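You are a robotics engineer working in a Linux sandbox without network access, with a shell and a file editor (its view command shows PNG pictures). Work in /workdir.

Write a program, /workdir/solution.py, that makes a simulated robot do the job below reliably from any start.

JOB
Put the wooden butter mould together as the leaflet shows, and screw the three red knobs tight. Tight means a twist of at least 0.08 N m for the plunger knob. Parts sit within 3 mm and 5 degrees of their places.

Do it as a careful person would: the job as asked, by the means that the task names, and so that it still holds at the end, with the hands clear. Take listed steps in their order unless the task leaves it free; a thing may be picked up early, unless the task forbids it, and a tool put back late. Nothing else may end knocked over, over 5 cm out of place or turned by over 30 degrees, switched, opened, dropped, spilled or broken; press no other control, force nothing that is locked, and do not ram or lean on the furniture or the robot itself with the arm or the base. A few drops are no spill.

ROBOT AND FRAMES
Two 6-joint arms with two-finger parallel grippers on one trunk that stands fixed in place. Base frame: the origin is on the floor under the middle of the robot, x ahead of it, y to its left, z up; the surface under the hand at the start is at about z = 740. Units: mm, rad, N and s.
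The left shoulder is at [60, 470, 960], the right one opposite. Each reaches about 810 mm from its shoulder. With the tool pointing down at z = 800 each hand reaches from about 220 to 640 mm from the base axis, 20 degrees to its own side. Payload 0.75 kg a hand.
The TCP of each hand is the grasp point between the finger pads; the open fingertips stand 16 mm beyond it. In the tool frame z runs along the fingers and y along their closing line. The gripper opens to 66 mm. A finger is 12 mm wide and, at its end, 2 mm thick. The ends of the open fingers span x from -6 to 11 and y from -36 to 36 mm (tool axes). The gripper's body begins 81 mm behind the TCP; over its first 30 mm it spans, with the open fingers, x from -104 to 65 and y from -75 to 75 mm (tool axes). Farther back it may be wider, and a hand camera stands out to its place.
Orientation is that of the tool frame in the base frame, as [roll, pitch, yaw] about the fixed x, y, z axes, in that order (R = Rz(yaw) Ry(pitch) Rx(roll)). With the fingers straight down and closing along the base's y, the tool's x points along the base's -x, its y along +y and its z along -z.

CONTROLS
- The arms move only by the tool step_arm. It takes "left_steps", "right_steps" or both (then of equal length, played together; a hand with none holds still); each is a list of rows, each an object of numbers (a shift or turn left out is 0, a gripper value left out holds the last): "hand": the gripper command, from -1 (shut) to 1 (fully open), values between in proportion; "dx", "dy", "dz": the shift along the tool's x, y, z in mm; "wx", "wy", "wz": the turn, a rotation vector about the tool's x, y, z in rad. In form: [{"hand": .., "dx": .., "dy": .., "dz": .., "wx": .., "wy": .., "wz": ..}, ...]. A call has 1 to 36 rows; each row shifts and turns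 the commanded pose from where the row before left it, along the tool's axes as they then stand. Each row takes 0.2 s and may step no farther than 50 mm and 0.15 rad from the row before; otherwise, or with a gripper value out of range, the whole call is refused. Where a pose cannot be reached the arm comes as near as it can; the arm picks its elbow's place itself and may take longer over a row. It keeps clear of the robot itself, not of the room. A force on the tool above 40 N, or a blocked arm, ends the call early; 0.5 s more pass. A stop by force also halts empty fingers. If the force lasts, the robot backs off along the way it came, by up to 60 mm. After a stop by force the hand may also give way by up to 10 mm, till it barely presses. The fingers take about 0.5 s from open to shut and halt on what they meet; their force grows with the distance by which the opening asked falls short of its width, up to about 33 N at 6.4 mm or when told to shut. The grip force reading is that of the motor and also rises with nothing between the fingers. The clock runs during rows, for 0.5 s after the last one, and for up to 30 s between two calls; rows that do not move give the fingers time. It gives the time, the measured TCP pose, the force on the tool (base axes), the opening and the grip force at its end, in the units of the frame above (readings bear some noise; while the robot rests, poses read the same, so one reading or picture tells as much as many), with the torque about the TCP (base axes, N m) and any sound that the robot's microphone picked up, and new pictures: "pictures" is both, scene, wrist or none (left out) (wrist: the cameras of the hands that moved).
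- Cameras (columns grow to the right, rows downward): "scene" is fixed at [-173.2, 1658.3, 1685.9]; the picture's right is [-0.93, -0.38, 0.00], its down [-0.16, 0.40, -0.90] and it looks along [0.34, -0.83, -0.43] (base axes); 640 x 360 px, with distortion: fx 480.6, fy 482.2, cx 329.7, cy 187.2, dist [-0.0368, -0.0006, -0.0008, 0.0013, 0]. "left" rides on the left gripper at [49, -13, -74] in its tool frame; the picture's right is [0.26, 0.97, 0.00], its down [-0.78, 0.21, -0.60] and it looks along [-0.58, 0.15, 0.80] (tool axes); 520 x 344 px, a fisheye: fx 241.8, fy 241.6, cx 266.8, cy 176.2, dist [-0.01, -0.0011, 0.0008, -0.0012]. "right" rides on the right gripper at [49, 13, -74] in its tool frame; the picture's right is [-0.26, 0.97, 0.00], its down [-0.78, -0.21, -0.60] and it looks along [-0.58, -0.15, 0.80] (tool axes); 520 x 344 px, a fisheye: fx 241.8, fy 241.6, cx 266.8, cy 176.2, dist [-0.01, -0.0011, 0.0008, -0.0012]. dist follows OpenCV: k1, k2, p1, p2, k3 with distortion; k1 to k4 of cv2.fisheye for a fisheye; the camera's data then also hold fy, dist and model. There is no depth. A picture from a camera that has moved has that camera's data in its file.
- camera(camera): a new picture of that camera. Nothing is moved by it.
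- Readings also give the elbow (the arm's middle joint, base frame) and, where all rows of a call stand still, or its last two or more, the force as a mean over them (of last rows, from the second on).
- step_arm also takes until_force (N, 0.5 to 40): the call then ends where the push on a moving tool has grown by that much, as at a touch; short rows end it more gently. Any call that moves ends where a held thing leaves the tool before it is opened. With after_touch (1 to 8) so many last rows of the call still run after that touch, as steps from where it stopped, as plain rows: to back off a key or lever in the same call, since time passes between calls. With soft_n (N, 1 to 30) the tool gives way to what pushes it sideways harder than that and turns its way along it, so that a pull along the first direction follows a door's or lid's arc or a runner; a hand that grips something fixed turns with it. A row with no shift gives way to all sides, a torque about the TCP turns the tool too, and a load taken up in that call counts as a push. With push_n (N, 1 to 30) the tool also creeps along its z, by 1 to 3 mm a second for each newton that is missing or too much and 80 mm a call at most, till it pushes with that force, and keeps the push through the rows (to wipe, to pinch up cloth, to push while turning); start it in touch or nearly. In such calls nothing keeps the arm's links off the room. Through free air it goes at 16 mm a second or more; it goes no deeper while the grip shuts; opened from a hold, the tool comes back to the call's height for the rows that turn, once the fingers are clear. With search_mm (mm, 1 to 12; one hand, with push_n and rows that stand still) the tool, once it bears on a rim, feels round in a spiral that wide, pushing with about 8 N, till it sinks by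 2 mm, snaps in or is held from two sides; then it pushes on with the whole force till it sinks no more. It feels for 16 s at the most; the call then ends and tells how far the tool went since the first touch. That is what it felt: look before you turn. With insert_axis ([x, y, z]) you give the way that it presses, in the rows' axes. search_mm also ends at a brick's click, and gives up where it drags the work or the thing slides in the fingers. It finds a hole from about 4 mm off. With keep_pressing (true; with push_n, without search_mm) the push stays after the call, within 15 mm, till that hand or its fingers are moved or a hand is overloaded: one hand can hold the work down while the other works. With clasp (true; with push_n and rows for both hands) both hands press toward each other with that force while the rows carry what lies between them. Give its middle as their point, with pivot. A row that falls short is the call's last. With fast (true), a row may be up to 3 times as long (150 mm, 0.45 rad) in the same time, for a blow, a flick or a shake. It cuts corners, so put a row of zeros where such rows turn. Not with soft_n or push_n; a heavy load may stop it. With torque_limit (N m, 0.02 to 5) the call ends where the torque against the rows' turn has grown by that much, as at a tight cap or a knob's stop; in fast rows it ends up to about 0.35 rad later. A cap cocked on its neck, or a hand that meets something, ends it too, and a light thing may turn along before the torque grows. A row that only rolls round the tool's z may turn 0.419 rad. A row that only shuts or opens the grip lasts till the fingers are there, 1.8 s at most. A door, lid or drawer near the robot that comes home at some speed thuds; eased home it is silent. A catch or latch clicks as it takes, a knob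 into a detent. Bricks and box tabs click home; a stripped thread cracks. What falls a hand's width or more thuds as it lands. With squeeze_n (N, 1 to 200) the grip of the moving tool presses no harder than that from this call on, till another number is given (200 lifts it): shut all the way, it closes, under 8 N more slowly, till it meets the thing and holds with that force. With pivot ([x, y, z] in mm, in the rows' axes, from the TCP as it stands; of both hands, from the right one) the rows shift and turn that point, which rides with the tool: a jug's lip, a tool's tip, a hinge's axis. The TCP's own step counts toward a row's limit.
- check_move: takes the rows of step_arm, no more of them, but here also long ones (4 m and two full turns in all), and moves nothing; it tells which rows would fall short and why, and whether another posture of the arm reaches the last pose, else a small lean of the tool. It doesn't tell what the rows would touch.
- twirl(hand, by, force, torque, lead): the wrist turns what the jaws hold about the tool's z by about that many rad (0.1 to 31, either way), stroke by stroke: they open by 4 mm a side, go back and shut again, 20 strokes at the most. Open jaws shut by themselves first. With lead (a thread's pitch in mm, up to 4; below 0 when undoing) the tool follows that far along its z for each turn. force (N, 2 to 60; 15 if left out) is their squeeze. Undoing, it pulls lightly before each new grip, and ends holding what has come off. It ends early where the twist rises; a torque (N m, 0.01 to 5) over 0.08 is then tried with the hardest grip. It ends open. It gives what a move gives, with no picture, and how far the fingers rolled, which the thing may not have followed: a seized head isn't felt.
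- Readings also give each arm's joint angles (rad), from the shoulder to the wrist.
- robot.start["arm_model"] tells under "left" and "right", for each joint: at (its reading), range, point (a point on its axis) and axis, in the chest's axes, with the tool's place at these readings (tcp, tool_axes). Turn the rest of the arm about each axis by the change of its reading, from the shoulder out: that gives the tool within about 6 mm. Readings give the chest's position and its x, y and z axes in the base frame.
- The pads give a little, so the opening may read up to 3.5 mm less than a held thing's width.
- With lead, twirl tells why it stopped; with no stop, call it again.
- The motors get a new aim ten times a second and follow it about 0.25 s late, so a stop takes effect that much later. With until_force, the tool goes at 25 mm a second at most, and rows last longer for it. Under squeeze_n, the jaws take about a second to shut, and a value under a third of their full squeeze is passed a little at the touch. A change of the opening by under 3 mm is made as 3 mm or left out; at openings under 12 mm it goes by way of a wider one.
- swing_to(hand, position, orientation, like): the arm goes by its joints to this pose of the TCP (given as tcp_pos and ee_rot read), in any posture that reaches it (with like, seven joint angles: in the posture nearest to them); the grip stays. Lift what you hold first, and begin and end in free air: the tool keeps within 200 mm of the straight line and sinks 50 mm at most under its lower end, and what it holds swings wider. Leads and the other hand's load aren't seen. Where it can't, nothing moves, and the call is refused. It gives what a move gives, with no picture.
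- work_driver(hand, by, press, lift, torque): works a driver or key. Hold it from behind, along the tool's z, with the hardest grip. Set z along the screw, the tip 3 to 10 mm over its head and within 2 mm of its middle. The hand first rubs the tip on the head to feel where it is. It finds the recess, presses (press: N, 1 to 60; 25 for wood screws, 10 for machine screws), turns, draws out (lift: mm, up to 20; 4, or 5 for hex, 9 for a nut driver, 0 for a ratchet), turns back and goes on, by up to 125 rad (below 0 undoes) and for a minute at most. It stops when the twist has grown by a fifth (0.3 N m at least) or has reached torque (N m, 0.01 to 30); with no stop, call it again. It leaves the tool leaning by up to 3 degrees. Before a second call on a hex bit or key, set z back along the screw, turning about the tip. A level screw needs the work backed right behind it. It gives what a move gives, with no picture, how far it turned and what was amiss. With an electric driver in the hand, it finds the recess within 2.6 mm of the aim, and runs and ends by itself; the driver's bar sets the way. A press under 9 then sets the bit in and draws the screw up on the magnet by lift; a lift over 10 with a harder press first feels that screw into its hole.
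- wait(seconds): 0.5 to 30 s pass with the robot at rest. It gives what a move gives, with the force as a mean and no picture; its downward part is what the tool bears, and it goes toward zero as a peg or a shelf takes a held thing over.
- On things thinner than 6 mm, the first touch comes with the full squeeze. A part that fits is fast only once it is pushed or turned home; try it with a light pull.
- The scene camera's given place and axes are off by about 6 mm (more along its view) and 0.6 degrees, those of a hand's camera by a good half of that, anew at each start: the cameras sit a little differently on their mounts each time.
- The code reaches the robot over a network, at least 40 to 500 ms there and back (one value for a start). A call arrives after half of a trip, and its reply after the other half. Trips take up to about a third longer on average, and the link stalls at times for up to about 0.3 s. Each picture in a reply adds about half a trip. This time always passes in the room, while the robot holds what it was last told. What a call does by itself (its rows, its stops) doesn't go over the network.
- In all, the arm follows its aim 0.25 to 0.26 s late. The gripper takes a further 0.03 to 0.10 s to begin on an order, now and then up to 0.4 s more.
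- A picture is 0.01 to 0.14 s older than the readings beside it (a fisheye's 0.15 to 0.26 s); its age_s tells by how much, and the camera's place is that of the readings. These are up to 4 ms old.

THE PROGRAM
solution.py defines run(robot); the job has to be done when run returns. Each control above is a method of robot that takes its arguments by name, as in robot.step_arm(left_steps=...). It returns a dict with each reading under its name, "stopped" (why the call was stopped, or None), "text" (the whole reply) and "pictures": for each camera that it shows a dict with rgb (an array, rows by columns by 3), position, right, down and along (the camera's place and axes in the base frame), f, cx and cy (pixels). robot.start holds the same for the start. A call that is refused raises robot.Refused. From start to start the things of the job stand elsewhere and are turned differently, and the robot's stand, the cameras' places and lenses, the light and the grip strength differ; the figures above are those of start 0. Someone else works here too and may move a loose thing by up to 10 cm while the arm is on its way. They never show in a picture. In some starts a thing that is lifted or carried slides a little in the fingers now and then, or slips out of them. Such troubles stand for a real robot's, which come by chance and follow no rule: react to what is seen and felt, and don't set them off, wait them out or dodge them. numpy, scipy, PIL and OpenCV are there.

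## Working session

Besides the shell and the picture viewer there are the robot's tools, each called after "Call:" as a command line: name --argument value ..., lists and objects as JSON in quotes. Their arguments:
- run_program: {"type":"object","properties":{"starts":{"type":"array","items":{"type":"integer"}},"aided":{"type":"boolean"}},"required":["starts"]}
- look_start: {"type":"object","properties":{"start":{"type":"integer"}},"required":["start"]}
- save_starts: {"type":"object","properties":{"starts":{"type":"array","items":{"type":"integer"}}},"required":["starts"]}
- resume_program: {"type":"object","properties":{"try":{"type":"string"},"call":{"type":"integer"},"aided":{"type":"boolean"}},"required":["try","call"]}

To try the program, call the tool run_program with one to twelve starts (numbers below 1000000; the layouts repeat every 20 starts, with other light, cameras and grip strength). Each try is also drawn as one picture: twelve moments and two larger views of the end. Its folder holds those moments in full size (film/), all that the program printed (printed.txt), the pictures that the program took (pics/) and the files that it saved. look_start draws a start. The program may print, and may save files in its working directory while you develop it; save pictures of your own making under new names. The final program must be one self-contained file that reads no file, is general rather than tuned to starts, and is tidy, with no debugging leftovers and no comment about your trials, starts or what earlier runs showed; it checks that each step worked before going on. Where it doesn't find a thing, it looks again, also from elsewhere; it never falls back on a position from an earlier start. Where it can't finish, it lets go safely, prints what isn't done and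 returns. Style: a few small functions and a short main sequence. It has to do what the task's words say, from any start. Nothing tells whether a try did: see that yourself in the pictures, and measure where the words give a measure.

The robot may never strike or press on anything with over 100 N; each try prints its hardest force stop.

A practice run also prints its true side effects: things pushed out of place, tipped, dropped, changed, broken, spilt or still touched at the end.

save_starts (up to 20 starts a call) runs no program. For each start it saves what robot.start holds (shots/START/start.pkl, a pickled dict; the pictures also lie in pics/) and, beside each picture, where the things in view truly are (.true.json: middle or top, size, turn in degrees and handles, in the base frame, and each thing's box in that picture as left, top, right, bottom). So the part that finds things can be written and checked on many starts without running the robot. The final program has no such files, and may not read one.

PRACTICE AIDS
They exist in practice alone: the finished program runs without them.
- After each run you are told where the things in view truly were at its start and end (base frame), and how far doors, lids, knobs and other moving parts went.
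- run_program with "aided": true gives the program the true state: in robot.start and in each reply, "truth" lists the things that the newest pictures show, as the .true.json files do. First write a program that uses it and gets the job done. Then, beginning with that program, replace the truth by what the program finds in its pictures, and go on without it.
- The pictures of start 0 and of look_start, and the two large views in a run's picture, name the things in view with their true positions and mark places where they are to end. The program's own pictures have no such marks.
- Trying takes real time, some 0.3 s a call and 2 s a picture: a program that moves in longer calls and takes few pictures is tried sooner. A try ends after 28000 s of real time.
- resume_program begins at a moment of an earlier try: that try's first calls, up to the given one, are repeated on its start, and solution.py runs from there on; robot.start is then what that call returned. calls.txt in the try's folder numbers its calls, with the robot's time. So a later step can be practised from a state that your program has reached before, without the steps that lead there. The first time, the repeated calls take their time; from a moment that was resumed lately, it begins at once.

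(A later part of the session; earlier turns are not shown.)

```bash
cd /workdir; wc -l src/*.py; cat src/build.sh
```

```text
   81 src/p1_geometry.py
  158 src/p2_shapes.py
  149 src/p3_arm.py
  175 src/p4_vision.py
  253 src/p5_scene.py
  118 src/p6_plan.py
  230 src/p7_act.py
  131 src/p8_job.py
 1295 total
#!/bin/sh
cd /workdir; cat src/p[1-9]*.py > dev/prog.py
if [ "$1" = final ]; then cp dev/prog.py solution.py; else cat dev/prog.py dev/hooks.py > solution.py; fi
python3 -c "import sys;sys.dont_write_bytecode=True;import solution" && wc -l dev/prog.py
```

```bash
cd /workdir; cat src/p1_geometry.py src/p2_shapes.py src/p3_arm.py
```

```text
"""Put the wooden butter mould together and screw its three knobs tight.

The hand cameras find the parts by colour and measure them by fitting their edges. One Kalman
filter holds the parts' poses and the errors of both arms. The base is drawn to where both hands
reach it; then each part is looked at, taken, measured in the fingers, eased home and checked.
"""
from collections import namedtuple
from functools import cache, cached_property, partial
from itertools import product

import cv2
import numpy as np
from numpy.linalg import inv, norm
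from scipy.ndimage import grey_erosion
from scipy.spatial import cKDTree
from scipy.spatial.transform import Rotation

TABLE = 740.0
X, Y, Z = np.eye(3)
RANDOM = np.random.default_rng(0)


class Mishap(Exception):
    """A move or a check went wrong; the step can be tried again."""


class Unfinished(Exception):
    """The job cannot be brought to its end."""


# ---------------------------------------------------------------------------------------------
# Poses are 4 x 4 matrices; a step is a shift and a rotation vector. Most helpers take stacks.

def unit(vectors):
    return vectors / np.maximum(norm(vectors, axis=-1, keepdims=True), 1e-12)


def turn(axis, angle=1.0):
    vectors = np.multiply.outer(angle, axis)
    return Rotation.from_rotvec(vectors.reshape(-1, 3)).as_matrix().reshape(*vectors.shape, 3)


def pose(place=(0, 0, 0), rotation=np.eye(3)):
    result = np.zeros(np.broadcast_shapes(np.shape(place)[:-1], np.shape(rotation)[:-2]) + (4, 4))
    result[..., :3, :3], result[..., :3, 3], result[..., 3, 3] = rotation, place, 1
    return result


def at(x=0.0, y=0.0, z=0.0, yaw=0.0):
    return pose(np.stack(np.broadcast_arrays(x, y, z), -1), turn(Z, yaw))


def apply(frame, points):
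    return points @ np.swapaxes(frame[..., :3, :3], -1, -2) + frame[..., None, :3, 3]


def moved(frame, step):
    """The frame shifted, and turned about its own origin, in the outer axes."""
    return pose(frame[..., :3, 3] + step[..., :3], turn(step[..., 3:]) @ frame[..., :3, :3])


def gap(start, end):
    """The step that moves start to end."""
    rotation = Rotation.from_matrix(end[..., :3, :3] @ np.swapaxes(start[..., :3, :3], -1, -2))
    return np.concatenate([end[..., :3, 3] - start[..., :3, 3], rotation.as_rotvec()], -1)


def tilt(tool):
    """How far a tool leans from pointing straight down."""
    return np.arccos(np.clip(-tool[..., 2, 2], -1, 1))


def flat(shift, yaw):
    """The spread of a step on a level surface."""
    return np.array([shift, shift, 0, 0, 0, yaw])


def grid(*axes):
    return np.stack(np.meshgrid(*axes, indexing="ij"), -1).reshape(-1, len(axes)).astype(float)


# ---------------------------------------------------------------------------------------------
# The things, upright, with the origin in the middle of the underside. An edge is sampled as
# rows of (point, run to the next point, normal of one face, normal of the other face).

Shape = namedtuple("Shape", "colour edges boxes pinches symmetry rests", defaults=((), 2, ()))
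Pinch = namedtuple("Pinch", "point axis width opening lifts tool_x", defaults=(True, 3))


def edge(start, end, normal, other, spacing=2.5):
    run = np.subtract(end, start)
    count = max(1, round(norm(run) / spacing))
    return np.array([[start + run * (i + 0.5) / count, run / count, normal, other] for i in range(count)])


def prism(outline, low, high, floor=-Z):
    """The edges of an anticlockwise outline drawn up along z; a clockwise one is a hole."""
    corners = np.c_[outline, np.zeros(len(outline))]
    following = np.roll(corners, -1, 0)
    normals = np.cross(unit(following - corners), Z)
    return np.vstack([line for i, (a, b) in enumerate(zip(corners, following)) for line in (
        edge(a + high * Z, b + high * Z, normals[i], Z),
        edge(a + low * Z, b + low * Z, normals[i], floor),
        edge(a + low * Z, a + high * Z, normals[i], normals[i - 1]))])


def lathe(profile, count=40):
    """The edges of a body turned from a (radius, height) profile."""
    points = np.insert(np.array(profile, float), 1, 0, 1)
    normals = np.cross(Y, unit(np.diff(points, axis=0)))
    pitch, lines = 2 * np.pi / count, []
    for point, following, below, above in zip(points[1:], points[2:], normals, normals[1:]):
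        lines.append([[point, Y * point[0] * pitch, below, above]])
        if above[0] > 0.1:
            lines.append(edge(point, following, turn(Z, pitch / 2) @ above, turn(Z, -pitch / 2) @ above))
    return np.vstack([np.vstack(lines) @ turn(Z, pitch * i) for i in range(count)])


def oblong(half_x, half_y, x=0, y=0):
    return np.array([(-1, -1), (1, -1), (1, 1), (-1, 1)]) * (half_x, half_y) + (x, y)


def box(half_x, half_y, low, high, x=0, y=0):
    return [(x - half_x, y - half_y, low), (x + half_x, y + half_y, high)]


def pillar(radius, low, high):
    return [box(radius * np.cos(a), radius * np.sin(a), low, high) for a in (0.35, 0.785, 1.22)]


def slots(places, z, depth):
    """The outline of chamfered slots cut into a plate from the level z."""
    way = np.sign(depth)
    cut = [(-8.8, 0), (-6.8, 2), (-6.8, abs(depth)), (6.8, abs(depth)), (6.8, 2), (8.8, 0)]
    return [(x + way * across, z + way * into) for x in places for across, into in cut]


def plate(colour, outline, boxes, grip_height, tabs):
    """A plate is taken by its faces, or edgewise by one of its tabs, given by height and width."""
    pinches = [Pinch(grip_height * Z, Y, 12, 23)] + [Pinch(z * Z, X, width, width + 7) for z, width in tabs]
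    return Shape(colour, prism(outline, -6, 6) @ turn(X, -np.pi / 2), boxes, pinches, 2, (np.pi / 2,))


def side_shape():
    outline = [(-115, 0), (115, 0), (115, 56), *slots((93, 31, -31, -93), 56, -28), (-115, 56)]
    teeth = [box(24.2, 6, 0, 56, x) for x in (-62, 0, 62)] + [box(7.6, 6, 0, 56, x) for x in (-107.4, 107.4)]
    return plate("pale", outline, [box(115, 6, 0, 28), *teeth], 40, [(44, 48.4)])


def crosspiece_shape(colour, height, tenon=()):
    outline = [(-53, 0), *slots((-31, 31), 0, 22.5), (53, 0), (53, height), *tenon, (-53, height)]
    legs = [box(24.2, 6, 0, 30), box(7.6, 6, 0, 30, -45.4), box(7.6, 6, 0, 30, 45.4)]
    top = max(z for _, z in outline)
    tabs = [(9, 48.4), (74, 21.6)] if tenon else [(9, 48.4)]
    return plate(colour, outline, [box(53, 6, 22.5, height), box(10.8, 6, 30, top), *legs], 0.7 * top, tabs)


def yoke_shape():
    ring = turn(Z, np.arange(24) * np.pi / 12)[:, :2, 0] * 8.6
    holes = [ring + (x, 0) for x in (-62, 0, 62)] + [oblong(6.75, 11.75, x) for x in (-93, 93)]
    edges = np.vstack([prism(oblong(115, 22), 0, 11.8)] + [prism(hole[::-1], 0, 11.8) for hole in holes])
    boxes = [box(86.2, 22, 0, 11.8)] + [part for s in (1, -1) for part in (
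        box(7.6, 22, 0, 11.8, 107.4 * s), box(115, 5.1, 0, 11.8, 0, 16.9 * s))]
    webs = [Pinch((x, y, 12), X, 15.2, 22, False) for x in (-107.4, 107.4) for y in (-6, -3, 0, 3, 6)]
    return Shape("russet", edges, boxes, [Pinch(6 * Z, Y, 44, 60), *webs])


def plunger_shape():
    stem = lathe([(0, 15), (8, 15), (8, 76), (6, 79), (3.25, 79), (3.25, 89), (0, 89)])
    pinches = [Pinch(58 * Z, turn(Z, i * np.pi / 12) @ X, 16, 34) for i in range(12)]
    return Shape("pale", np.vstack([prism(oblong(24, 24), 0, 15), stem]),
                 [box(24, 24, 0, 15), *pillar(8, 0, 76), box(2.3, 2.3, 0, 89)], pinches, 4, (1.57, 1.84))


def knob_shape():
    edges = lathe([(0, 0), (12.1, 0), (15.7, 7.7), (15.7, 19.2), (11.1, 26), (0, 26)])
    pinches = [Pinch(11.5 * Z, turn(Z, i * np.pi / 12) @ X, 31.4, 48, tool_x=0) for i in range(12)]
    return Shape("red", edges, [*pillar(15.7, 7.7, 19.2), box(7.8, 7.8, 0, 26)], pinches, 12, (np.pi / 2, np.pi))


def base_shape():
    grooves = [prism(oblong(116.5, 7, 0, y)[::-1], 15, 22, Z) for y in (-31, 31)]
    rim = [part for s in (1, -1) for part in (box(140, 13.5, 0, 22, 0, 51.5 * s), box(11.7, 65, 0, 22, 128.3 * s))]
    ridge = [Pinch((x, 0, 24), Y, 48, 58, False) for x in (0, -35, 35, -70, 70)]
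    return Shape("dark", np.vstack([prism(oblong(140, 65), 0, 22), *grooves]),
                 [box(140, 65, 0, 15), box(140, 24, 0, 22), *rim], ridge)


def rack_shape(half_x, half_y, rows):
    grooves = [prism(oblong(half_x - 11.5, 8.2, 0, y)[::-1], 8, 20, Z) for y in rows]
    return Shape("any", np.vstack([prism(oblong(half_x, half_y), 0, 20), *grooves]), [box(half_x, half_y, 0, 20)])


RACKS = {"long rack": {-21: "side", 21: "side"},
         "short rack": {-66: "divider", -22: "divider", 22: "end", 66: "end"}}
TENON = [(10.8, 63), (10.8, 79), (8.8, 81), (-8.8, 81), (-10.8, 79), (-10.8, 63)]
SHAPES = {
    "base": base_shape(),
    "side": side_shape(),
    "divider": crosspiece_shape("pale", 49),
    "end": crosspiece_shape("russet", 63, TENON),
    "plunger": plunger_shape(),
    "yoke": yoke_shape(),
    "knob": knob_shape(),
    "long rack": rack_shape(130, 40, RACKS["long rack"]),
    "short rack": rack_shape(67, 85, RACKS["short rack"]),
    "leaflet": Shape(None, None, [box(60, 215, 0, 45 * (i + 1), 60 + 15 * i) for i in range(6)]),
    "trunk": Shape(None, None, [box(170, 700, 0, 100)]),
}

# Sections through a finger in the tool frame: z, x from and to, y from and to beyond the pad.
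FINGER = np.array([(15, -1.5, 9, 0, 2), (-20, -13.7, 16, 3.5, 17.5), (-40, -21, 20, 5.5, 22),
                   (-52, -25, 30.5, 6.5, 23), (-60, -22, 31, 6.5, 23), (-80, -12, 19, 6.5, 23)])
PALM = np.vstack([grid(np.linspace(-104, 65, 14), np.linspace(-75, 75, 13), [-81]),
                  grid([-104, -20, 65], np.linspace(-75, 75, 7), [-111, -140]),
                  grid([35, 65], np.linspace(-35, 35, 6), [-68])])


def finger_points(opening, side, levels):
    """The corners of one finger's sections at these levels of the tool's z."""
    sections = np.array([np.interp(levels, FINGER[::-1, 0], column[::-1]) for column in FINGER.T]).T
    return np.array([(x, side * (y + opening / 2), z) for z, *span in sections for x in span[:2] for y in span[2:]])


@cache
def hand_points(opening):
    levels = np.r_[15:0:-2.5, 0:-80:-8]
    return np.vstack([finger_points(opening, 1, levels), finger_points(opening, -1, levels), PALM])


def fingers_shape(opening):
    """The lines of the fingers that stand out in their own camera's picture."""
    lines = np.vstack([edge((-24.5, 6.4, -50), (-1.1, -0.1, 14.9), -Y, -Z, 1.5),
                       edge((-1.1, -0.1, 14.9), (8.8, -0.1, 14.9), -Y, Z, 0.7),
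                       edge((8.8, 2.0, 14.9), (15.8, 17.1, -20), X, Y, 1.0)])
    lines[:, 0, 1] += opening / 2
    return Shape("black", np.vstack([lines, lines * (1, -1, 1)]), [])


# ---------------------------------------------------------------------------------------------
# The arms

UPPER_ARM, ELBOW_SET = np.hypot(300, 59.55), np.arctan2(59.55, 300)
FOREARM, HAND, STRETCH = 300.0, 199.85, 597.0
# What the joints have to be told beyond their goal to overcome weight and friction.
RISING = np.array([0, -0.030, -0.007, 0, 0, 0])
SINKING = np.array([0, 0.006, 0.006, 0, 0, 0])


def forward(joints):
    """The tool's pose, from the shoulder."""
    upper = turn(Z, joints[0]) @ turn(Y, joints[1])
    fore = upper @ turn(Y, joints[2])
    tool = fore @ turn(Z, joints[3]) @ turn(Y, joints[4]) @ turn(Z, joints[5])
    return pose((upper @ turn(Y, ELBOW_SET) * UPPER_ARM + fore * FOREARM + tool * HAND) @ Z, tool)


def inverse(tool):
    """The joint angles for tool poses given from the shoulder."""
    x, y, z = (tool[..., :3, 3] - tool[..., :3, 2] * HAND).T
    cosine = (x * x + y * y + z * z - UPPER_ARM ** 2 - FOREARM ** 2) / (2 * UPPER_ARM * FOREARM)
    bend, swing = np.arccos(np.clip(cosine, -1, 1)), np.arctan2(y, x)
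    pitch = np.arctan2(np.hypot(x, y), z) - np.arctan2(FOREARM * np.sin(bend), UPPER_ARM + FOREARM * np.cos(bend))
    wrist = turn(Y, -pitch - bend) @ turn(Z, -swing) @ tool[..., :3, :3]
    return np.stack([swing, pitch - ELBOW_SET, bend + ELBOW_SET, np.arctan2(wrist[..., 1, 2], wrist[..., 0, 2]),
                     np.arccos(np.clip(wrist[..., 2, 2], -1, 1)), np.arctan2(wrist[..., 2, 1], -wrist[..., 2, 0])], -1)


def tool_at(x, y, z, yaw=0.0, lean_x=0.0, lean_y=0.0):
    """A tool pointing down, turned by yaw and then leant about a level axis."""
    return pose((x, y, z), turn((lean_x, lean_y, 0)) @ turn(Z, yaw) @ turn(Y, np.pi))


class Arm:
    """One arm with its gripper and camera. Its poses are true ones, not the motors' readings."""

    # The errors: of the shoulder's pose, of each joint, of the camera's mount, and passing play.
    SPREAD = np.r_[3, 3, 6, [0.008] * 3, [0.025] * 6, [3.5] * 3, [0.005] * 3, [0.4] * 3, [0.0025] * 3]

    def __init__(self, robot, name, side):
        self.robot, self.name, self.side = robot, name, side
        self.shoulder = at(60, 470 * side, 960)
        self.errors = np.zeros(len(self.SPREAD))
        self.note(robot.start)
        self.aim, self.aim_known = self.reading, False
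        picture = robot.start["pictures"][name]
        axes = Rotation.from_matrix(np.transpose([picture[key] for key in ("right", "down", "along")]))
        self.mount = inv(self.reading) @ pose(picture["position"], axes.as_matrix())

    def note(self, reply):
        rotation = Rotation.from_euler("xyz", reply[self.name + "_ee_rot"]).as_matrix()
        self.reading = pose(reply[self.name + "_tcp_pos"], rotation)
        self.joints = inverse(inv(self.shoulder) @ self.reading)
        self.opening = reply[self.name + "_opening"]
        return reply

    def correct(self, step):
        self.errors = self.errors + step

    def tool_for(self, joints, errors):
        return moved(moved(self.shoulder, errors[:6]) @ forward(joints + errors[6:12]), errors[18:])

    def camera_for(self, joints, errors):
        return self.tool_for(joints, errors) @ moved(self.mount, errors[12:18])

    def joints_for(self, tool):
        shoulder = moved(self.shoulder, self.errors[:6])
        return inverse(inv(shoulder) @ moved(tool, -self.errors[18:])) - self.errors[6:12]

    @property
    def tool(self):
        return self.tool_for(self.joints, self.errors)

    def wrist(self, tool):
        return tool[..., :3, 3] - tool[..., :3, 2] * HAND - self.shoulder[:3, 3] - self.errors[:3]

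    def reaches(self, tools, spare=1.0):
        """Whether the poses keep off the joints' limits and off a straight elbow or wrist."""
        _, shoulder, elbow, twist, bend, roll = self.joints_for(tools).T
        return ((norm(self.wrist(tools), axis=-1) < STRETCH + 0.1 - 6 * spare) & (shoulder < 1.72) & (elbow < 2.65)
                & (abs(twist) < 1.9 - 0.2 * spare) & (bend > 0.2 + 0.1 * spare) & (bend < 2.1 - 0.1 * spare)
                & (abs(roll) < 2.98 - 0.25 * spare))

    def stance(self, tool):
        """The arguments of tool_at for this pose, with the yaw that the wrist's roll allows."""
        lean = unit(np.cross(-Z, tool[:3, 2])) * tilt(tool)
        ahead, wrist = -turn(-lean) @ tool[:3, 0], self.wrist(tool)
        yaw = np.unwrap([np.arctan2(wrist[1], wrist[0]), np.arctan2(ahead[1], ahead[0])])[1]
        return np.r_[tool[:3, 3], yaw, lean[:2]]

    def drawn_in(self, tool):
        """The pose, brought toward the shoulder as far as the arm's length asks."""
        x, y, z = self.wrist(tool)
        excess = max(0, 1 - np.sqrt(STRETCH ** 2 - z * z) / np.hypot(x, y))
        return at(-x * excess, -y * excess) @ tool

    def path(self, corners, stride=32):
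        """Poses one row apart, from the first corner through the others."""
        stances, poses = [self.stance(corner) for corner in corners], []
        for start, end in zip(stances, stances[1:]):
            change = end - start
            count = int(max(norm(change[:3]) / stride, (abs(change[3]) + norm(change[4:])) / 0.11)) + 1
            poses += [self.drawn_in(tool_at(*(start + change * (i + 1) / count))) for i in range(count)]
        return np.array(poses)

    def send(self, rows, **options):
        for first in range(0, len(rows), 36):
            reply = self.note(self.robot.step_arm(**{self.name + "_steps": rows[first:first + 36]}, **options))
            if reply["stopped"] or "out of reach" in reply["text"]:
                self.aim, self.aim_known = self.reading, False
                raise Mishap(f"the {self.name} arm stopped: {reply['stopped'] or 'out of reach'}")
        return reply

    def follow(self, poses, lead=None):
        """Go through the poses. The joints' lead on their readings is kept unless one is given."""
        if lead is None:
            lead = inverse(inv(self.shoulder) @ self.aim) - self.joints
            shoulder = self.joints_for(poses[-1])[1] - self.joints[1]
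            if abs(shoulder) > 0.012:
                lead[1] = max(lead[1], 0) if shoulder > 0 else min(lead[1], 0.8 * RISING[1])
        rows = []
        for goal in poses:
            step = gap(self.aim, self.shoulder @ forward(self.joints_for(goal) + lead))
            count = int(max(norm(step[:3]) / 48, norm(step[3:]) / 0.145)) + 1
            for _ in range(count):
                own = (step / count).reshape(2, 3) @ self.aim[:3, :3]
                rows.append(dict(zip(("dx", "dy", "dz", "wx", "wy", "wz"), own.ravel().tolist())))
                self.aim = moved(self.aim, step / count)
        self.send(rows)

    def rise(self, height):
        self.follow([self.tool, *self.path([self.tool, at(z=height) @ self.tool], 14)], RISING)

    def renew_aim(self):
        """In free air, give the motors a known aim where a stop has left it uncertain."""
        if not self.aim_known:
            self.aim = self.shoulder @ forward(self.joints + RISING)
            angles = Rotation.from_matrix(self.aim[:3, :3]).as_euler("xyz")
            self.note(self.robot.swing_to(hand=self.name, position=self.aim[:3, 3].tolist(), orientation=angles.tolist()))
            self.aim_known = True

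    def open_to(self, opening):
        self.send([{"hand": opening / 33 - 1}, {"dz": 0.0}])

    def picture(self):
        return self.send([{"dz": 0.0}], pictures="wrist")["pictures"][self.name]
```

```bash
cd /workdir; cat src/p4_vision.py src/p5_scene.py
```

```text
# ---------------------------------------------------------------------------------------------
# Pictures

class View:
    """A picture from a hand's camera, with the posture in which it was taken."""

    def __init__(self, arm, picture, mask_fingers=True):
        self.arm, self.joints, self.lens = arm, arm.joints, picture
        self.image = cv2.GaussianBlur(np.asarray(picture["rgb"], np.float32), (0, 0), 0.6)
        self.logs = np.log(cv2.GaussianBlur(self.image, (0, 0), 1) + 6)
        rows, columns = np.indices(self.image.shape[:2])
        blind = np.uint8(np.hypot(columns - picture["cx"], rows - picture["cy"]) > 255)
        blind[[0, -1]] = blind[:, [0, -1]] = 1
        for side, z in product((1, -1), range(15, -80, -5)) if mask_fingers else ():
            self.paint(blind, apply(arm.tool, finger_points(arm.opening, side, (z, z - 5))))
        self.free = cv2.dilate(blind, np.ones((9, 9))) == 0
        self.colours = {}

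    @property
    def camera(self):
        return self.arm.camera_for(self.joints, self.arm.errors)

    def project(self, points):
        """The pixels of points given in the camera's frame."""
        radius = np.maximum(np.hypot(points[..., 0], points[..., 1]), 1e-9)
        angle = np.arctan2(radius, points[..., 2])
        scale = angle * np.polyval([*self.lens["dist"][::-1], 1], np.minimum(angle, 1.5) ** 2) / radius
        return points[..., :2] * scale[..., None] * (self.lens["f"], self.lens["fy"]) + (self.lens["cx"], self.lens["cy"])

    def pixels(self, points):
        return self.project(apply(inv(self.camera), points))

    def index(self, pixels):
        column, row = np.moveaxis(np.rint(pixels).astype(int), -1, 0)
        return np.clip(row, 0, self.free.shape[0] - 1), np.clip(column, 0, self.free.shape[1] - 1)

    def paint(self, mask, points):
        cv2.fillConvexPoly(mask, cv2.convexHull(np.rint(self.pixels(points)).astype(np.int32)), 1)

    def table_samples(self):
        where = self.index(self.pixels(grid(range(240, 700, 12), range(-480, 600, 12), [TABLE])))
        return self.logs[where][self.free[where]]

    def sort_colours(self, table):
        """Mark each material by its hue beside the table's, in a way that shade hardly changes."""
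        red, green, blue = np.moveaxis(self.logs - table, -1, 0)
        yellow = green - blue
        hue = red - green - 0.55 * yellow
        self.colours = {"pale": (hue < -0.033) & (yellow > -0.1), "dark": (hue > 0.045) & (hue < 0.19),
                        "russet": (hue > 0.19) & (hue < 0.52), "red": hue > 0.52,
                        "white": (yellow < -0.17) & (hue < 0.1) & (green > -0.2), "any": self.free}
        return self

    @cached_property
    def slopes(self):
        """How much of an edge, from 0 to 1, lies across each of eight directions near each pixel."""
        across, down = cv2.Sobel(self.logs, -1, 1, 0), cv2.Sobel(self.logs, -1, 0, 1)
        xx, xy, yy = [(a * b).sum(2) for a, b in ((across, across), (across, down), (down, down))]
        squares = [c * c * xx + 2 * c * s * xy + s * s * yy for c, s in turn(Z, np.arange(8) * np.pi / 8)[:, :2, 0].tolist()]
        return np.array([cv2.GaussianBlur(np.sqrt(np.clip(square, 0, 1)), (0, 0), 1.3) for square in squares])

    def lines(self, frame, edges):
        """The pixel, normal and length in the picture of edge samples whose frame is given from the camera."""
        pixels = self.project(apply(frame, edges[:, 0]))
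        run = self.project(apply(frame, edges[:, 0] + edges[:, 1])) - pixels
        return pixels, unit(run)[:, ::-1] * (-1, 1), norm(run, axis=1)

    def crossings(self, pixels, normals, reach):
        """The offsets and strengths of the picture's edges along each normal."""
        offsets, along = np.arange(-reach - 1, reach + 1.1, 0.5), normals[:, None, ::-1] * (1, -1)
        spots = pixels[:, None] + offsets[:, None] * normals[:, None]
        profile = np.mean([cv2.remap(self.image, np.float32(spots + shift * along), None, cv2.INTER_CUBIC,
                                     borderMode=cv2.BORDER_REPLICATE) for shift in (-1.2, 0, 1.2)], 0)
        slope = norm(profile[:, 4:] - profile[:, :-4], axis=2)
        before, here, after = slope[:, :-2], slope[:, 1:-1], slope[:, 2:]
        peak = (here > before) & (here >= after)
        contrast = (here / (norm(profile[:, 3:-3], axis=2) + 40)) ** 2
        return (offsets[3:-3] + peak * 0.25 * (before - after) / np.minimum(before - 2 * here + after, -1e-6),
                peak * contrast / (contrast + 0.07 ** 2))


def some(edges, count):
    """So many samples, spread evenly along the edges."""
    return edges[np.argsort(RANDOM.random(len(edges)) / norm(edges[:, 1], axis=1))[:count]]


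def flesh(edges):
    """Points just inside a body, behind its edges."""
    return edges[:, 0] - 2.5 * unit(edges[:, 2] + edges[:, 3])


def hidden(eye, points, things):
    """Which points have one of the things between them and the eye."""
    result = np.zeros(len(points), bool)
    for thing in things:
        start = apply(inv(thing.pose), points)
        way = unit(apply(inv(thing.pose), eye) - start) + 1e-9
        low, high = [(corner - start[:, None]) / way[:, None]
                     for corner in (thing.boxes[:, 0] + 0.35, thing.boxes[:, 1] - 0.35)]
        result |= (np.maximum(low, high).min(2) > np.maximum(np.minimum(low, high).max(2), 1)).any(1)
    return result


def visible_edges(view, thing, things):
    edges, eye = thing.shape.edges, view.camera[:3, 3]
    facing = np.einsum("nij,nj->ni", edges[:, 2:], apply(inv(thing.pose), eye) - edges[:, 0]) > 0
    sharp = (edges[:, 2] * edges[:, 3]).sum(1) < 0.6
    edges = edges[facing.any(1) & (sharp | ~facing.all(1))]
    edges = edges[view.free[view.index(view.pixels(apply(thing.pose, edges[:, 0])))]]
    return edges[~hidden(eye, apply(thing.pose, edges[:, 0]), things)]


def evolve(score, poses, root, scales):
    """The best pose that breeding finds; root turns unit noise into steps."""
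    for scale in scales:
        best = poses[np.argsort(-score(poses))[:20]]
        poses = np.concatenate([best, moved(np.repeat(best, 15, 0), scale * RANDOM.normal(size=(15 * len(best), 6)) @ root.T)])
    return poses[score(poses).argmax()]


def likeness(view, thing, edges):
    """A function that scores poses of a thing, given from the camera, by its edges and colour."""
    normals = view.lines(inv(view.camera) @ thing.pose, edges)[1]
    direction = np.rint(np.arctan2(normals[:, 1], normals[:, 0]) * 8 / np.pi).astype(int) % 8
    colour = np.where(view.free, view.colours[thing.shape.colour], 0.7)

    def score(poses):
        on, inside = [view.index(view.project(apply(poses, points))) for points in (edges[:, 0], flesh(edges))]
        return (np.where(view.free[on], view.slopes[(direction, *on)], 0.25) + 0.5 * colour[inside]).sum(1)

    return score


def rough_fit(view, outer, edges, covariance):
    """Where, within the covariance, the first of the things in edges stands if all move as one."""
    first, total, root = next(iter(edges)), sum(map(len, edges.values())), np.linalg.cholesky(covariance)
    count = min(total, 100 + 30 * len(edges))
    parts = [(likeness(view, thing, some(seen, count * len(seen) // total)), inv(first.pose) @ thing.pose)
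             for thing, seen in edges.items()]

    def score(poses):
        strain = ((gap(first.local, poses) @ inv(root).T) ** 2).sum(1)
        return sum(part(outer @ poses @ offset) for part, offset in parts) / count - 0.002 * strain

    return evolve(score, moved(first.local, 1.2 * RANDOM.normal(size=(800, 6)) @ root.T), root, (0.5, 0.3, 0.15, 0.08))


def lonely(pixels, normals):
    """Which edge samples have no parallel edge so near that the two would blur together."""
    pairs = cKDTree(pixels).query_pairs(4.0, output_type="ndarray")
    one, other = pairs.T
    apart = abs(((pixels[one] - pixels[other]) * normals[one]).sum(1))
    crowded = (abs((normals[one] * normals[other]).sum(1)) > 0.9) & (apart > 0.5) & (apart < 2.6)
    return ~np.isin(np.arange(len(pixels)), pairs[crowded])


def fine_fit(view, outer, prior, start, edges, covariance):
    """Pull the edges onto the picture's. Gives the step from the prior, its information and the share matched."""
    step, stiffness = gap(prior, start), inv(covariance)
    for blur in (2.5, 1.5, 1.0, 0.8):
        pixels, normals, lengths = view.lines(outer @ moved(prior, step), edges)
        offsets, strengths = view.crossings(pixels, normals, round(2 * blur + 2))
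        worth = np.minimum(lengths / 5, 1) * np.where(lonely(pixels, normals), 1, 0.1)
        nudged = view.project(apply(outer @ moved(prior, step + 1e-5 * np.eye(6)), edges[:, 0]))
        slope, first = ((nudged - pixels) * normals).sum(2).T / 1e-5, step
        for _ in range(5):
            misses = offsets - (slope @ (step - first))[:, None]
            pulls = strengths * np.exp(-0.5 * (misses / blur) ** 2)
            pull = pulls.sum(1) + 1e-9
            matched = worth * pull / (pull + 0.3)
            weighted = slope.T * matched / blur ** 2
            step = step + np.linalg.solve(weighted @ slope + stiffness, weighted @ ((pulls * misses).sum(1) / pull) - stiffness @ step)
    return step, weighted @ slope, matched.sum() / worth.sum()


# ---------------------------------------------------------------------------------------------
# What is known of the table

class Thing:
    """A thing whose local pose is given from the hand that holds it, or else in the base frame."""

    def __init__(self, name, local, support=None, shape=None):
        self.name, self.local, self.support, self.hand = name, local, support, None
        self.shape = shape or SHAPES[name]
        self.boxes = np.array(self.shape.boxes, float).reshape(-1, 2, 3)
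        self.extent = self.boxes[:, 1].max(0, initial=0)
        self.pinch, self.lost = None, True

    @property
    def pose(self):
        return self.hand.tool @ self.local if self.hand else self.local

    def correct(self, step):
        self.local = moved(self.local, step)


class Scene:
    """A Kalman filter over the arms' errors and the things' poses."""

    FIT_NOISE = np.diag([0.12] * 3 + [0.0015] * 3) ** 2

    def __init__(self, robot):
        self.arms = [Arm(robot, "left", 1), Arm(robot, "right", -1)]
        self.things, self.fixtures = [], [Thing("trunk", at(z=TABLE))]
        self.rows, self.covariance, self.table_colour = {}, np.zeros((0, 0)), {}
        self.working = self.arms[1]
        for arm in self.arms:
            self.enter(arm, arm.SPREAD)

    def enter(self, item, spread):
        self.rows[item] = len(self.covariance) + np.arange(len(spread))
        self.covariance = np.pad(self.covariance, (0, len(spread)))
        self.forget(self.rows[item], spread)

    def forget(self, rows, spread):
        self.covariance[rows] = self.covariance[:, rows] = 0
        self.covariance[rows, rows] = np.square(spread)

    def add(self, name, local, support=None):
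        self.things.append(Thing(name, local, support))
        self.enter(self.things[-1], np.zeros(6))
        return self.things[-1]

    def named(self, *names):
        return [thing for thing in self.things if thing.name in names]

    def group(self, thing):
        """A thing and all that it bears."""
        return [thing] + [other for other in self.things if other.support is thing]

    def obstacles(self, *but):
        return [thing for thing in self.things + self.fixtures if thing not in but and not thing.hand]

    def loosen(self, things, spread, centre=None):
        """Allow for the things having moved as one, turning about centre or about the first of them."""
        centre = things[0].local[:3, 3] if centre is None else centre
        root = np.zeros((len(self.covariance), 6))
        for thing in things:
            lever = np.eye(6)
            lever[:3, 3:] = np.cross(np.eye(3), thing.local[:3, 3] - centre).T
            root[self.rows[thing]] = lever * spread
        self.covariance += root @ root.T

    def remember(self):
        return self.covariance.copy(), [arm.errors.copy() for arm in self.arms], [thing.local for thing in self.things]

    def recall(self, memory):
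        self.covariance, errors, places = memory
        for arm, error in zip(self.arms, errors):
            arm.errors = error
        for thing, place in zip(self.things, places):
            thing.local = place

    def open_view(self, view):
        """The arm's play is new in each posture."""
        view.arm.errors[18:] = 0
        self.forget(self.rows[view.arm][18:], view.arm.SPREAD[18:])

    def sensitivity(self, view, thing):
        """The frame of the thing's local pose from the camera, and how the state shifts the thing as seen."""
        def outer(errors):
            return inv(moved(arm.mount, errors[12:18]) if thing.hand else arm.camera_for(view.joints, errors))

        arm, slope = view.arm, np.zeros((6, len(self.covariance)))
        nudged = np.array([outer(arm.errors + nudge) for nudge in 1e-6 * np.eye(len(arm.errors))])
        slope[:, self.rows[arm]] = gap(thing.local, inv(outer(arm.errors)) @ nudged @ thing.local).T / 1e-6
        slope[:, self.rows[thing]] = np.eye(6)
        return outer(arm.errors), slope

    def measure(self, view, thing):
        """Fit a thing in a view and learn from it. True if it is there, False if not, None if out of sight."""
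        if len(visible_edges(view, thing, self.things)) < 25:
            return None
        prior, (outer, slope) = thing.local, self.sensitivity(view, thing)
        before = slope @ self.covariance @ slope.T + self.FIT_NOISE
        group = self.group(thing)
        start = rough_fit(view, outer, {part: visible_edges(view, part, self.things) for part in group}, before)
        put_group(group, start)
        edges = some(visible_edges(view, thing, self.things), 400)
        put_group(group, prior)
        if len(edges) < 25:
            return None
        step, information, matched = fine_fit(view, outer, prior, start, edges, before)
        inside = view.index(view.project(apply(outer @ moved(prior, step), flesh(edges))))
        coloured, strain = np.average(view.colours[thing.shape.colour][inside], weights=norm(edges[:, 1], axis=1)), step @ inv(before) @ step
        if not credible(matched, coloured, strain):
            return False
        gain = self.covariance @ slope.T @ inv(before)
        self.covariance -= gain @ (before - inv(inv(before) + information)) @ gain.T
        self.covariance = (self.covariance + self.covariance.T) / 2
        for item, rows in self.rows.items():
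            item.correct(gain[rows] @ step)
        return True


def credible(matched, coloured, strain):
    return matched > 0.5 and coloured > 0.5 and strain < 40


def find_camera(scene, arm, picture):
    """Learn how the camera sits on the hand from the outline of the fingers."""
    view = View(arm, {**picture, "rgb": np.maximum(picture["rgb"], 52)}, mask_fingers=False)
    view.colours["black"] = view.image[..., 0] < 75
    fingers = Thing("fingers", pose(), shape=fingers_shape(arm.opening))
    fingers.hand = arm
    scene.enter(fingers, np.zeros(6))
    return scene.measure(view, fingers)


def evidence(view, colour, known):
    """Per pixel: whether it shows the colour on no known thing, and whether it tells anything."""
    alike, unlike = np.zeros((2, *view.free.shape), np.uint8)
    for thing in known:
        for corners in thing.boxes:
            points = grid(*np.linspace(*corners, 3).T)
            view.paint(alike if thing.shape.colour == colour else unlike, apply(thing.pose, points))
    alike, unlike = [cv2.dilate(mask, np.ones((5, 5))) > 0 for mask in (alike, unlike)]
    shown = view.colours[colour] & view.free & ~alike
    return np.dstack([shown, shown | view.free & ~alike & ~unlike])


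def agreement(views, colour, known):
    """A function that tells how well the views agree that sets of points have this colour."""
    maps = [evidence(view, colour, known) for view in views]

    def share(points):
        counts = sum(shown[view.index(view.pixels(points))].mean(-2) for view, shown in zip(views, maps))
        return counts[..., 0] / (counts[..., 1] + 0.7)

    return share


def table_points(height):
    return grid(range(190, 860, 7), range(-570, 680, 7), [TABLE + height])


def search(views, group, known, rest=np.eye(4)):
    """The pose on the table at which a group of things, lying as rest says, explains its colours best."""
    parts = {}
    for thing in group:
        if thing.shape.colour != "any":
            points = flesh(some(thing.shape.edges, 20 + 40 // len(group)))
            parts.setdefault(thing.shape.colour, []).extend(apply(inv(group[0].pose) @ thing.pose, points))
    tests = [(agreement(views, colour, known), np.array(points)) for colour, points in parts.items()]
    share, body = tests[0][0], apply(rest, tests[0][1])
    height = np.percentile(body[:, 2], 30)
    spots = table_points(height)
    odds = share(spots[:, None]) ** 6 + 1e-12
    x, y, _ = RANDOM.choice(spots, 1200, p=odds / odds.sum()).T
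    anchor = RANDOM.choice(body[np.argsort(abs(body[:, 2] - height))[:25]], 1200) * RANDOM.random((1200, 1))
    poses = at(x, y, TABLE, RANDOM.uniform(0, 2 * np.pi, 1200)) @ at(-anchor[:, 0], -anchor[:, 1]) @ rest
    return evolve(lambda poses: sum(share(apply(poses, points)) for share, points in tests),
                  poses, np.diag(flat(1, 1 / norm(body[:, :2], axis=1).max())), (18, 12, 7, 4, 2))


def put_group(group, place):
    change = place @ inv(group[0].local)
    for thing in group:
        thing.local = change @ thing.local


def confirm(scene, views, group, place, spread):
    """Try a group at a place by fitting it in the views. What was learnt is undone if they do not bear it out."""
    memory = scene.remember()
    put_group(group, place)
    scene.loosen(group, spread)
    views = [view for view in views if norm(place[:3, 3] - view.camera[:3, 3]) < 480]
    answers = []
    for view in sorted(views, key=lambda view: -len(visible_edges(view, group[0], scene.obstacles(*group)))):
        scene.open_view(view)
        answers += [scene.measure(view, thing) for thing in group]
    if answers.count(True) >= 2 * answers.count(False) + 1.5:
        return True
    scene.recall(memory)
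    return False


def find_leaflet(scene, views):
    """The leaflet stands behind the nearest strip of the table that looks white from everywhere."""
    spots = table_points(3)
    white = spots[agreement(views, "white", [])(spots[:, None]) > 0.75]
    if len(white) > 50:
        front = np.percentile(white[:, 0], 3)
        middle = np.percentile(white[white[:, 0] < front + 30, 1], (2, 98)).mean()
        scene.fixtures.append(Thing("leaflet", at(front, middle, TABLE)))


def stock(scene):
    """Enter the things of the job, as groups that stand together, the larger of a colour first."""
    scene.add("base", pose())
    for name, plates in RACKS.items():
        rack = scene.add(name, pose())
        for y, kind in plates.items():
            scene.loosen([scene.add(kind, at(0, y, 8), rack)], flat(1, 0.01))
    for name in ["yoke"] + ["plunger"] * 3 + ["knob"] * 3:
        scene.add(name, pose())
    return [scene.group(thing) for thing in scene.things if not thing.support]


def resting_poses(thing):
    """The ways in which a thing can lie on a level surface."""
    for angle in (0, *thing.shape.rests):
        tipped = pose(rotation=turn(X, angle))
        yield at(z=-apply(tipped, thing.shape.edges[:, 0])[:, 2].min()) @ tipped


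def identify(scene, views, group, rests=(np.eye(4),)):
    """Find a group in the views, lying in one of these ways. Tells whether it was found."""
    known = [thing for thing in scene.things if thing not in group and not thing.lost]
    for rest in rests:
        if confirm(scene, views, group, search(views, group, known, rest), flat(12, 12 / group[0].extent[0])):
            for thing in group:
                thing.lost = False
            return True
    return False


def map_table(scene, views):
    """Find all things in the first views. Fitting them also calibrates the arms."""
    for arm in scene.arms:
        scene.table_colour[arm] = np.median(np.vstack([view.table_samples() for view in views if view.arm is arm]), 0)
    for view in views:
        view.sort_colours(scene.table_colour[view.arm])
    for group in stock(scene):
        identify(scene, views, group)
    find_leaflet(scene, views)
```

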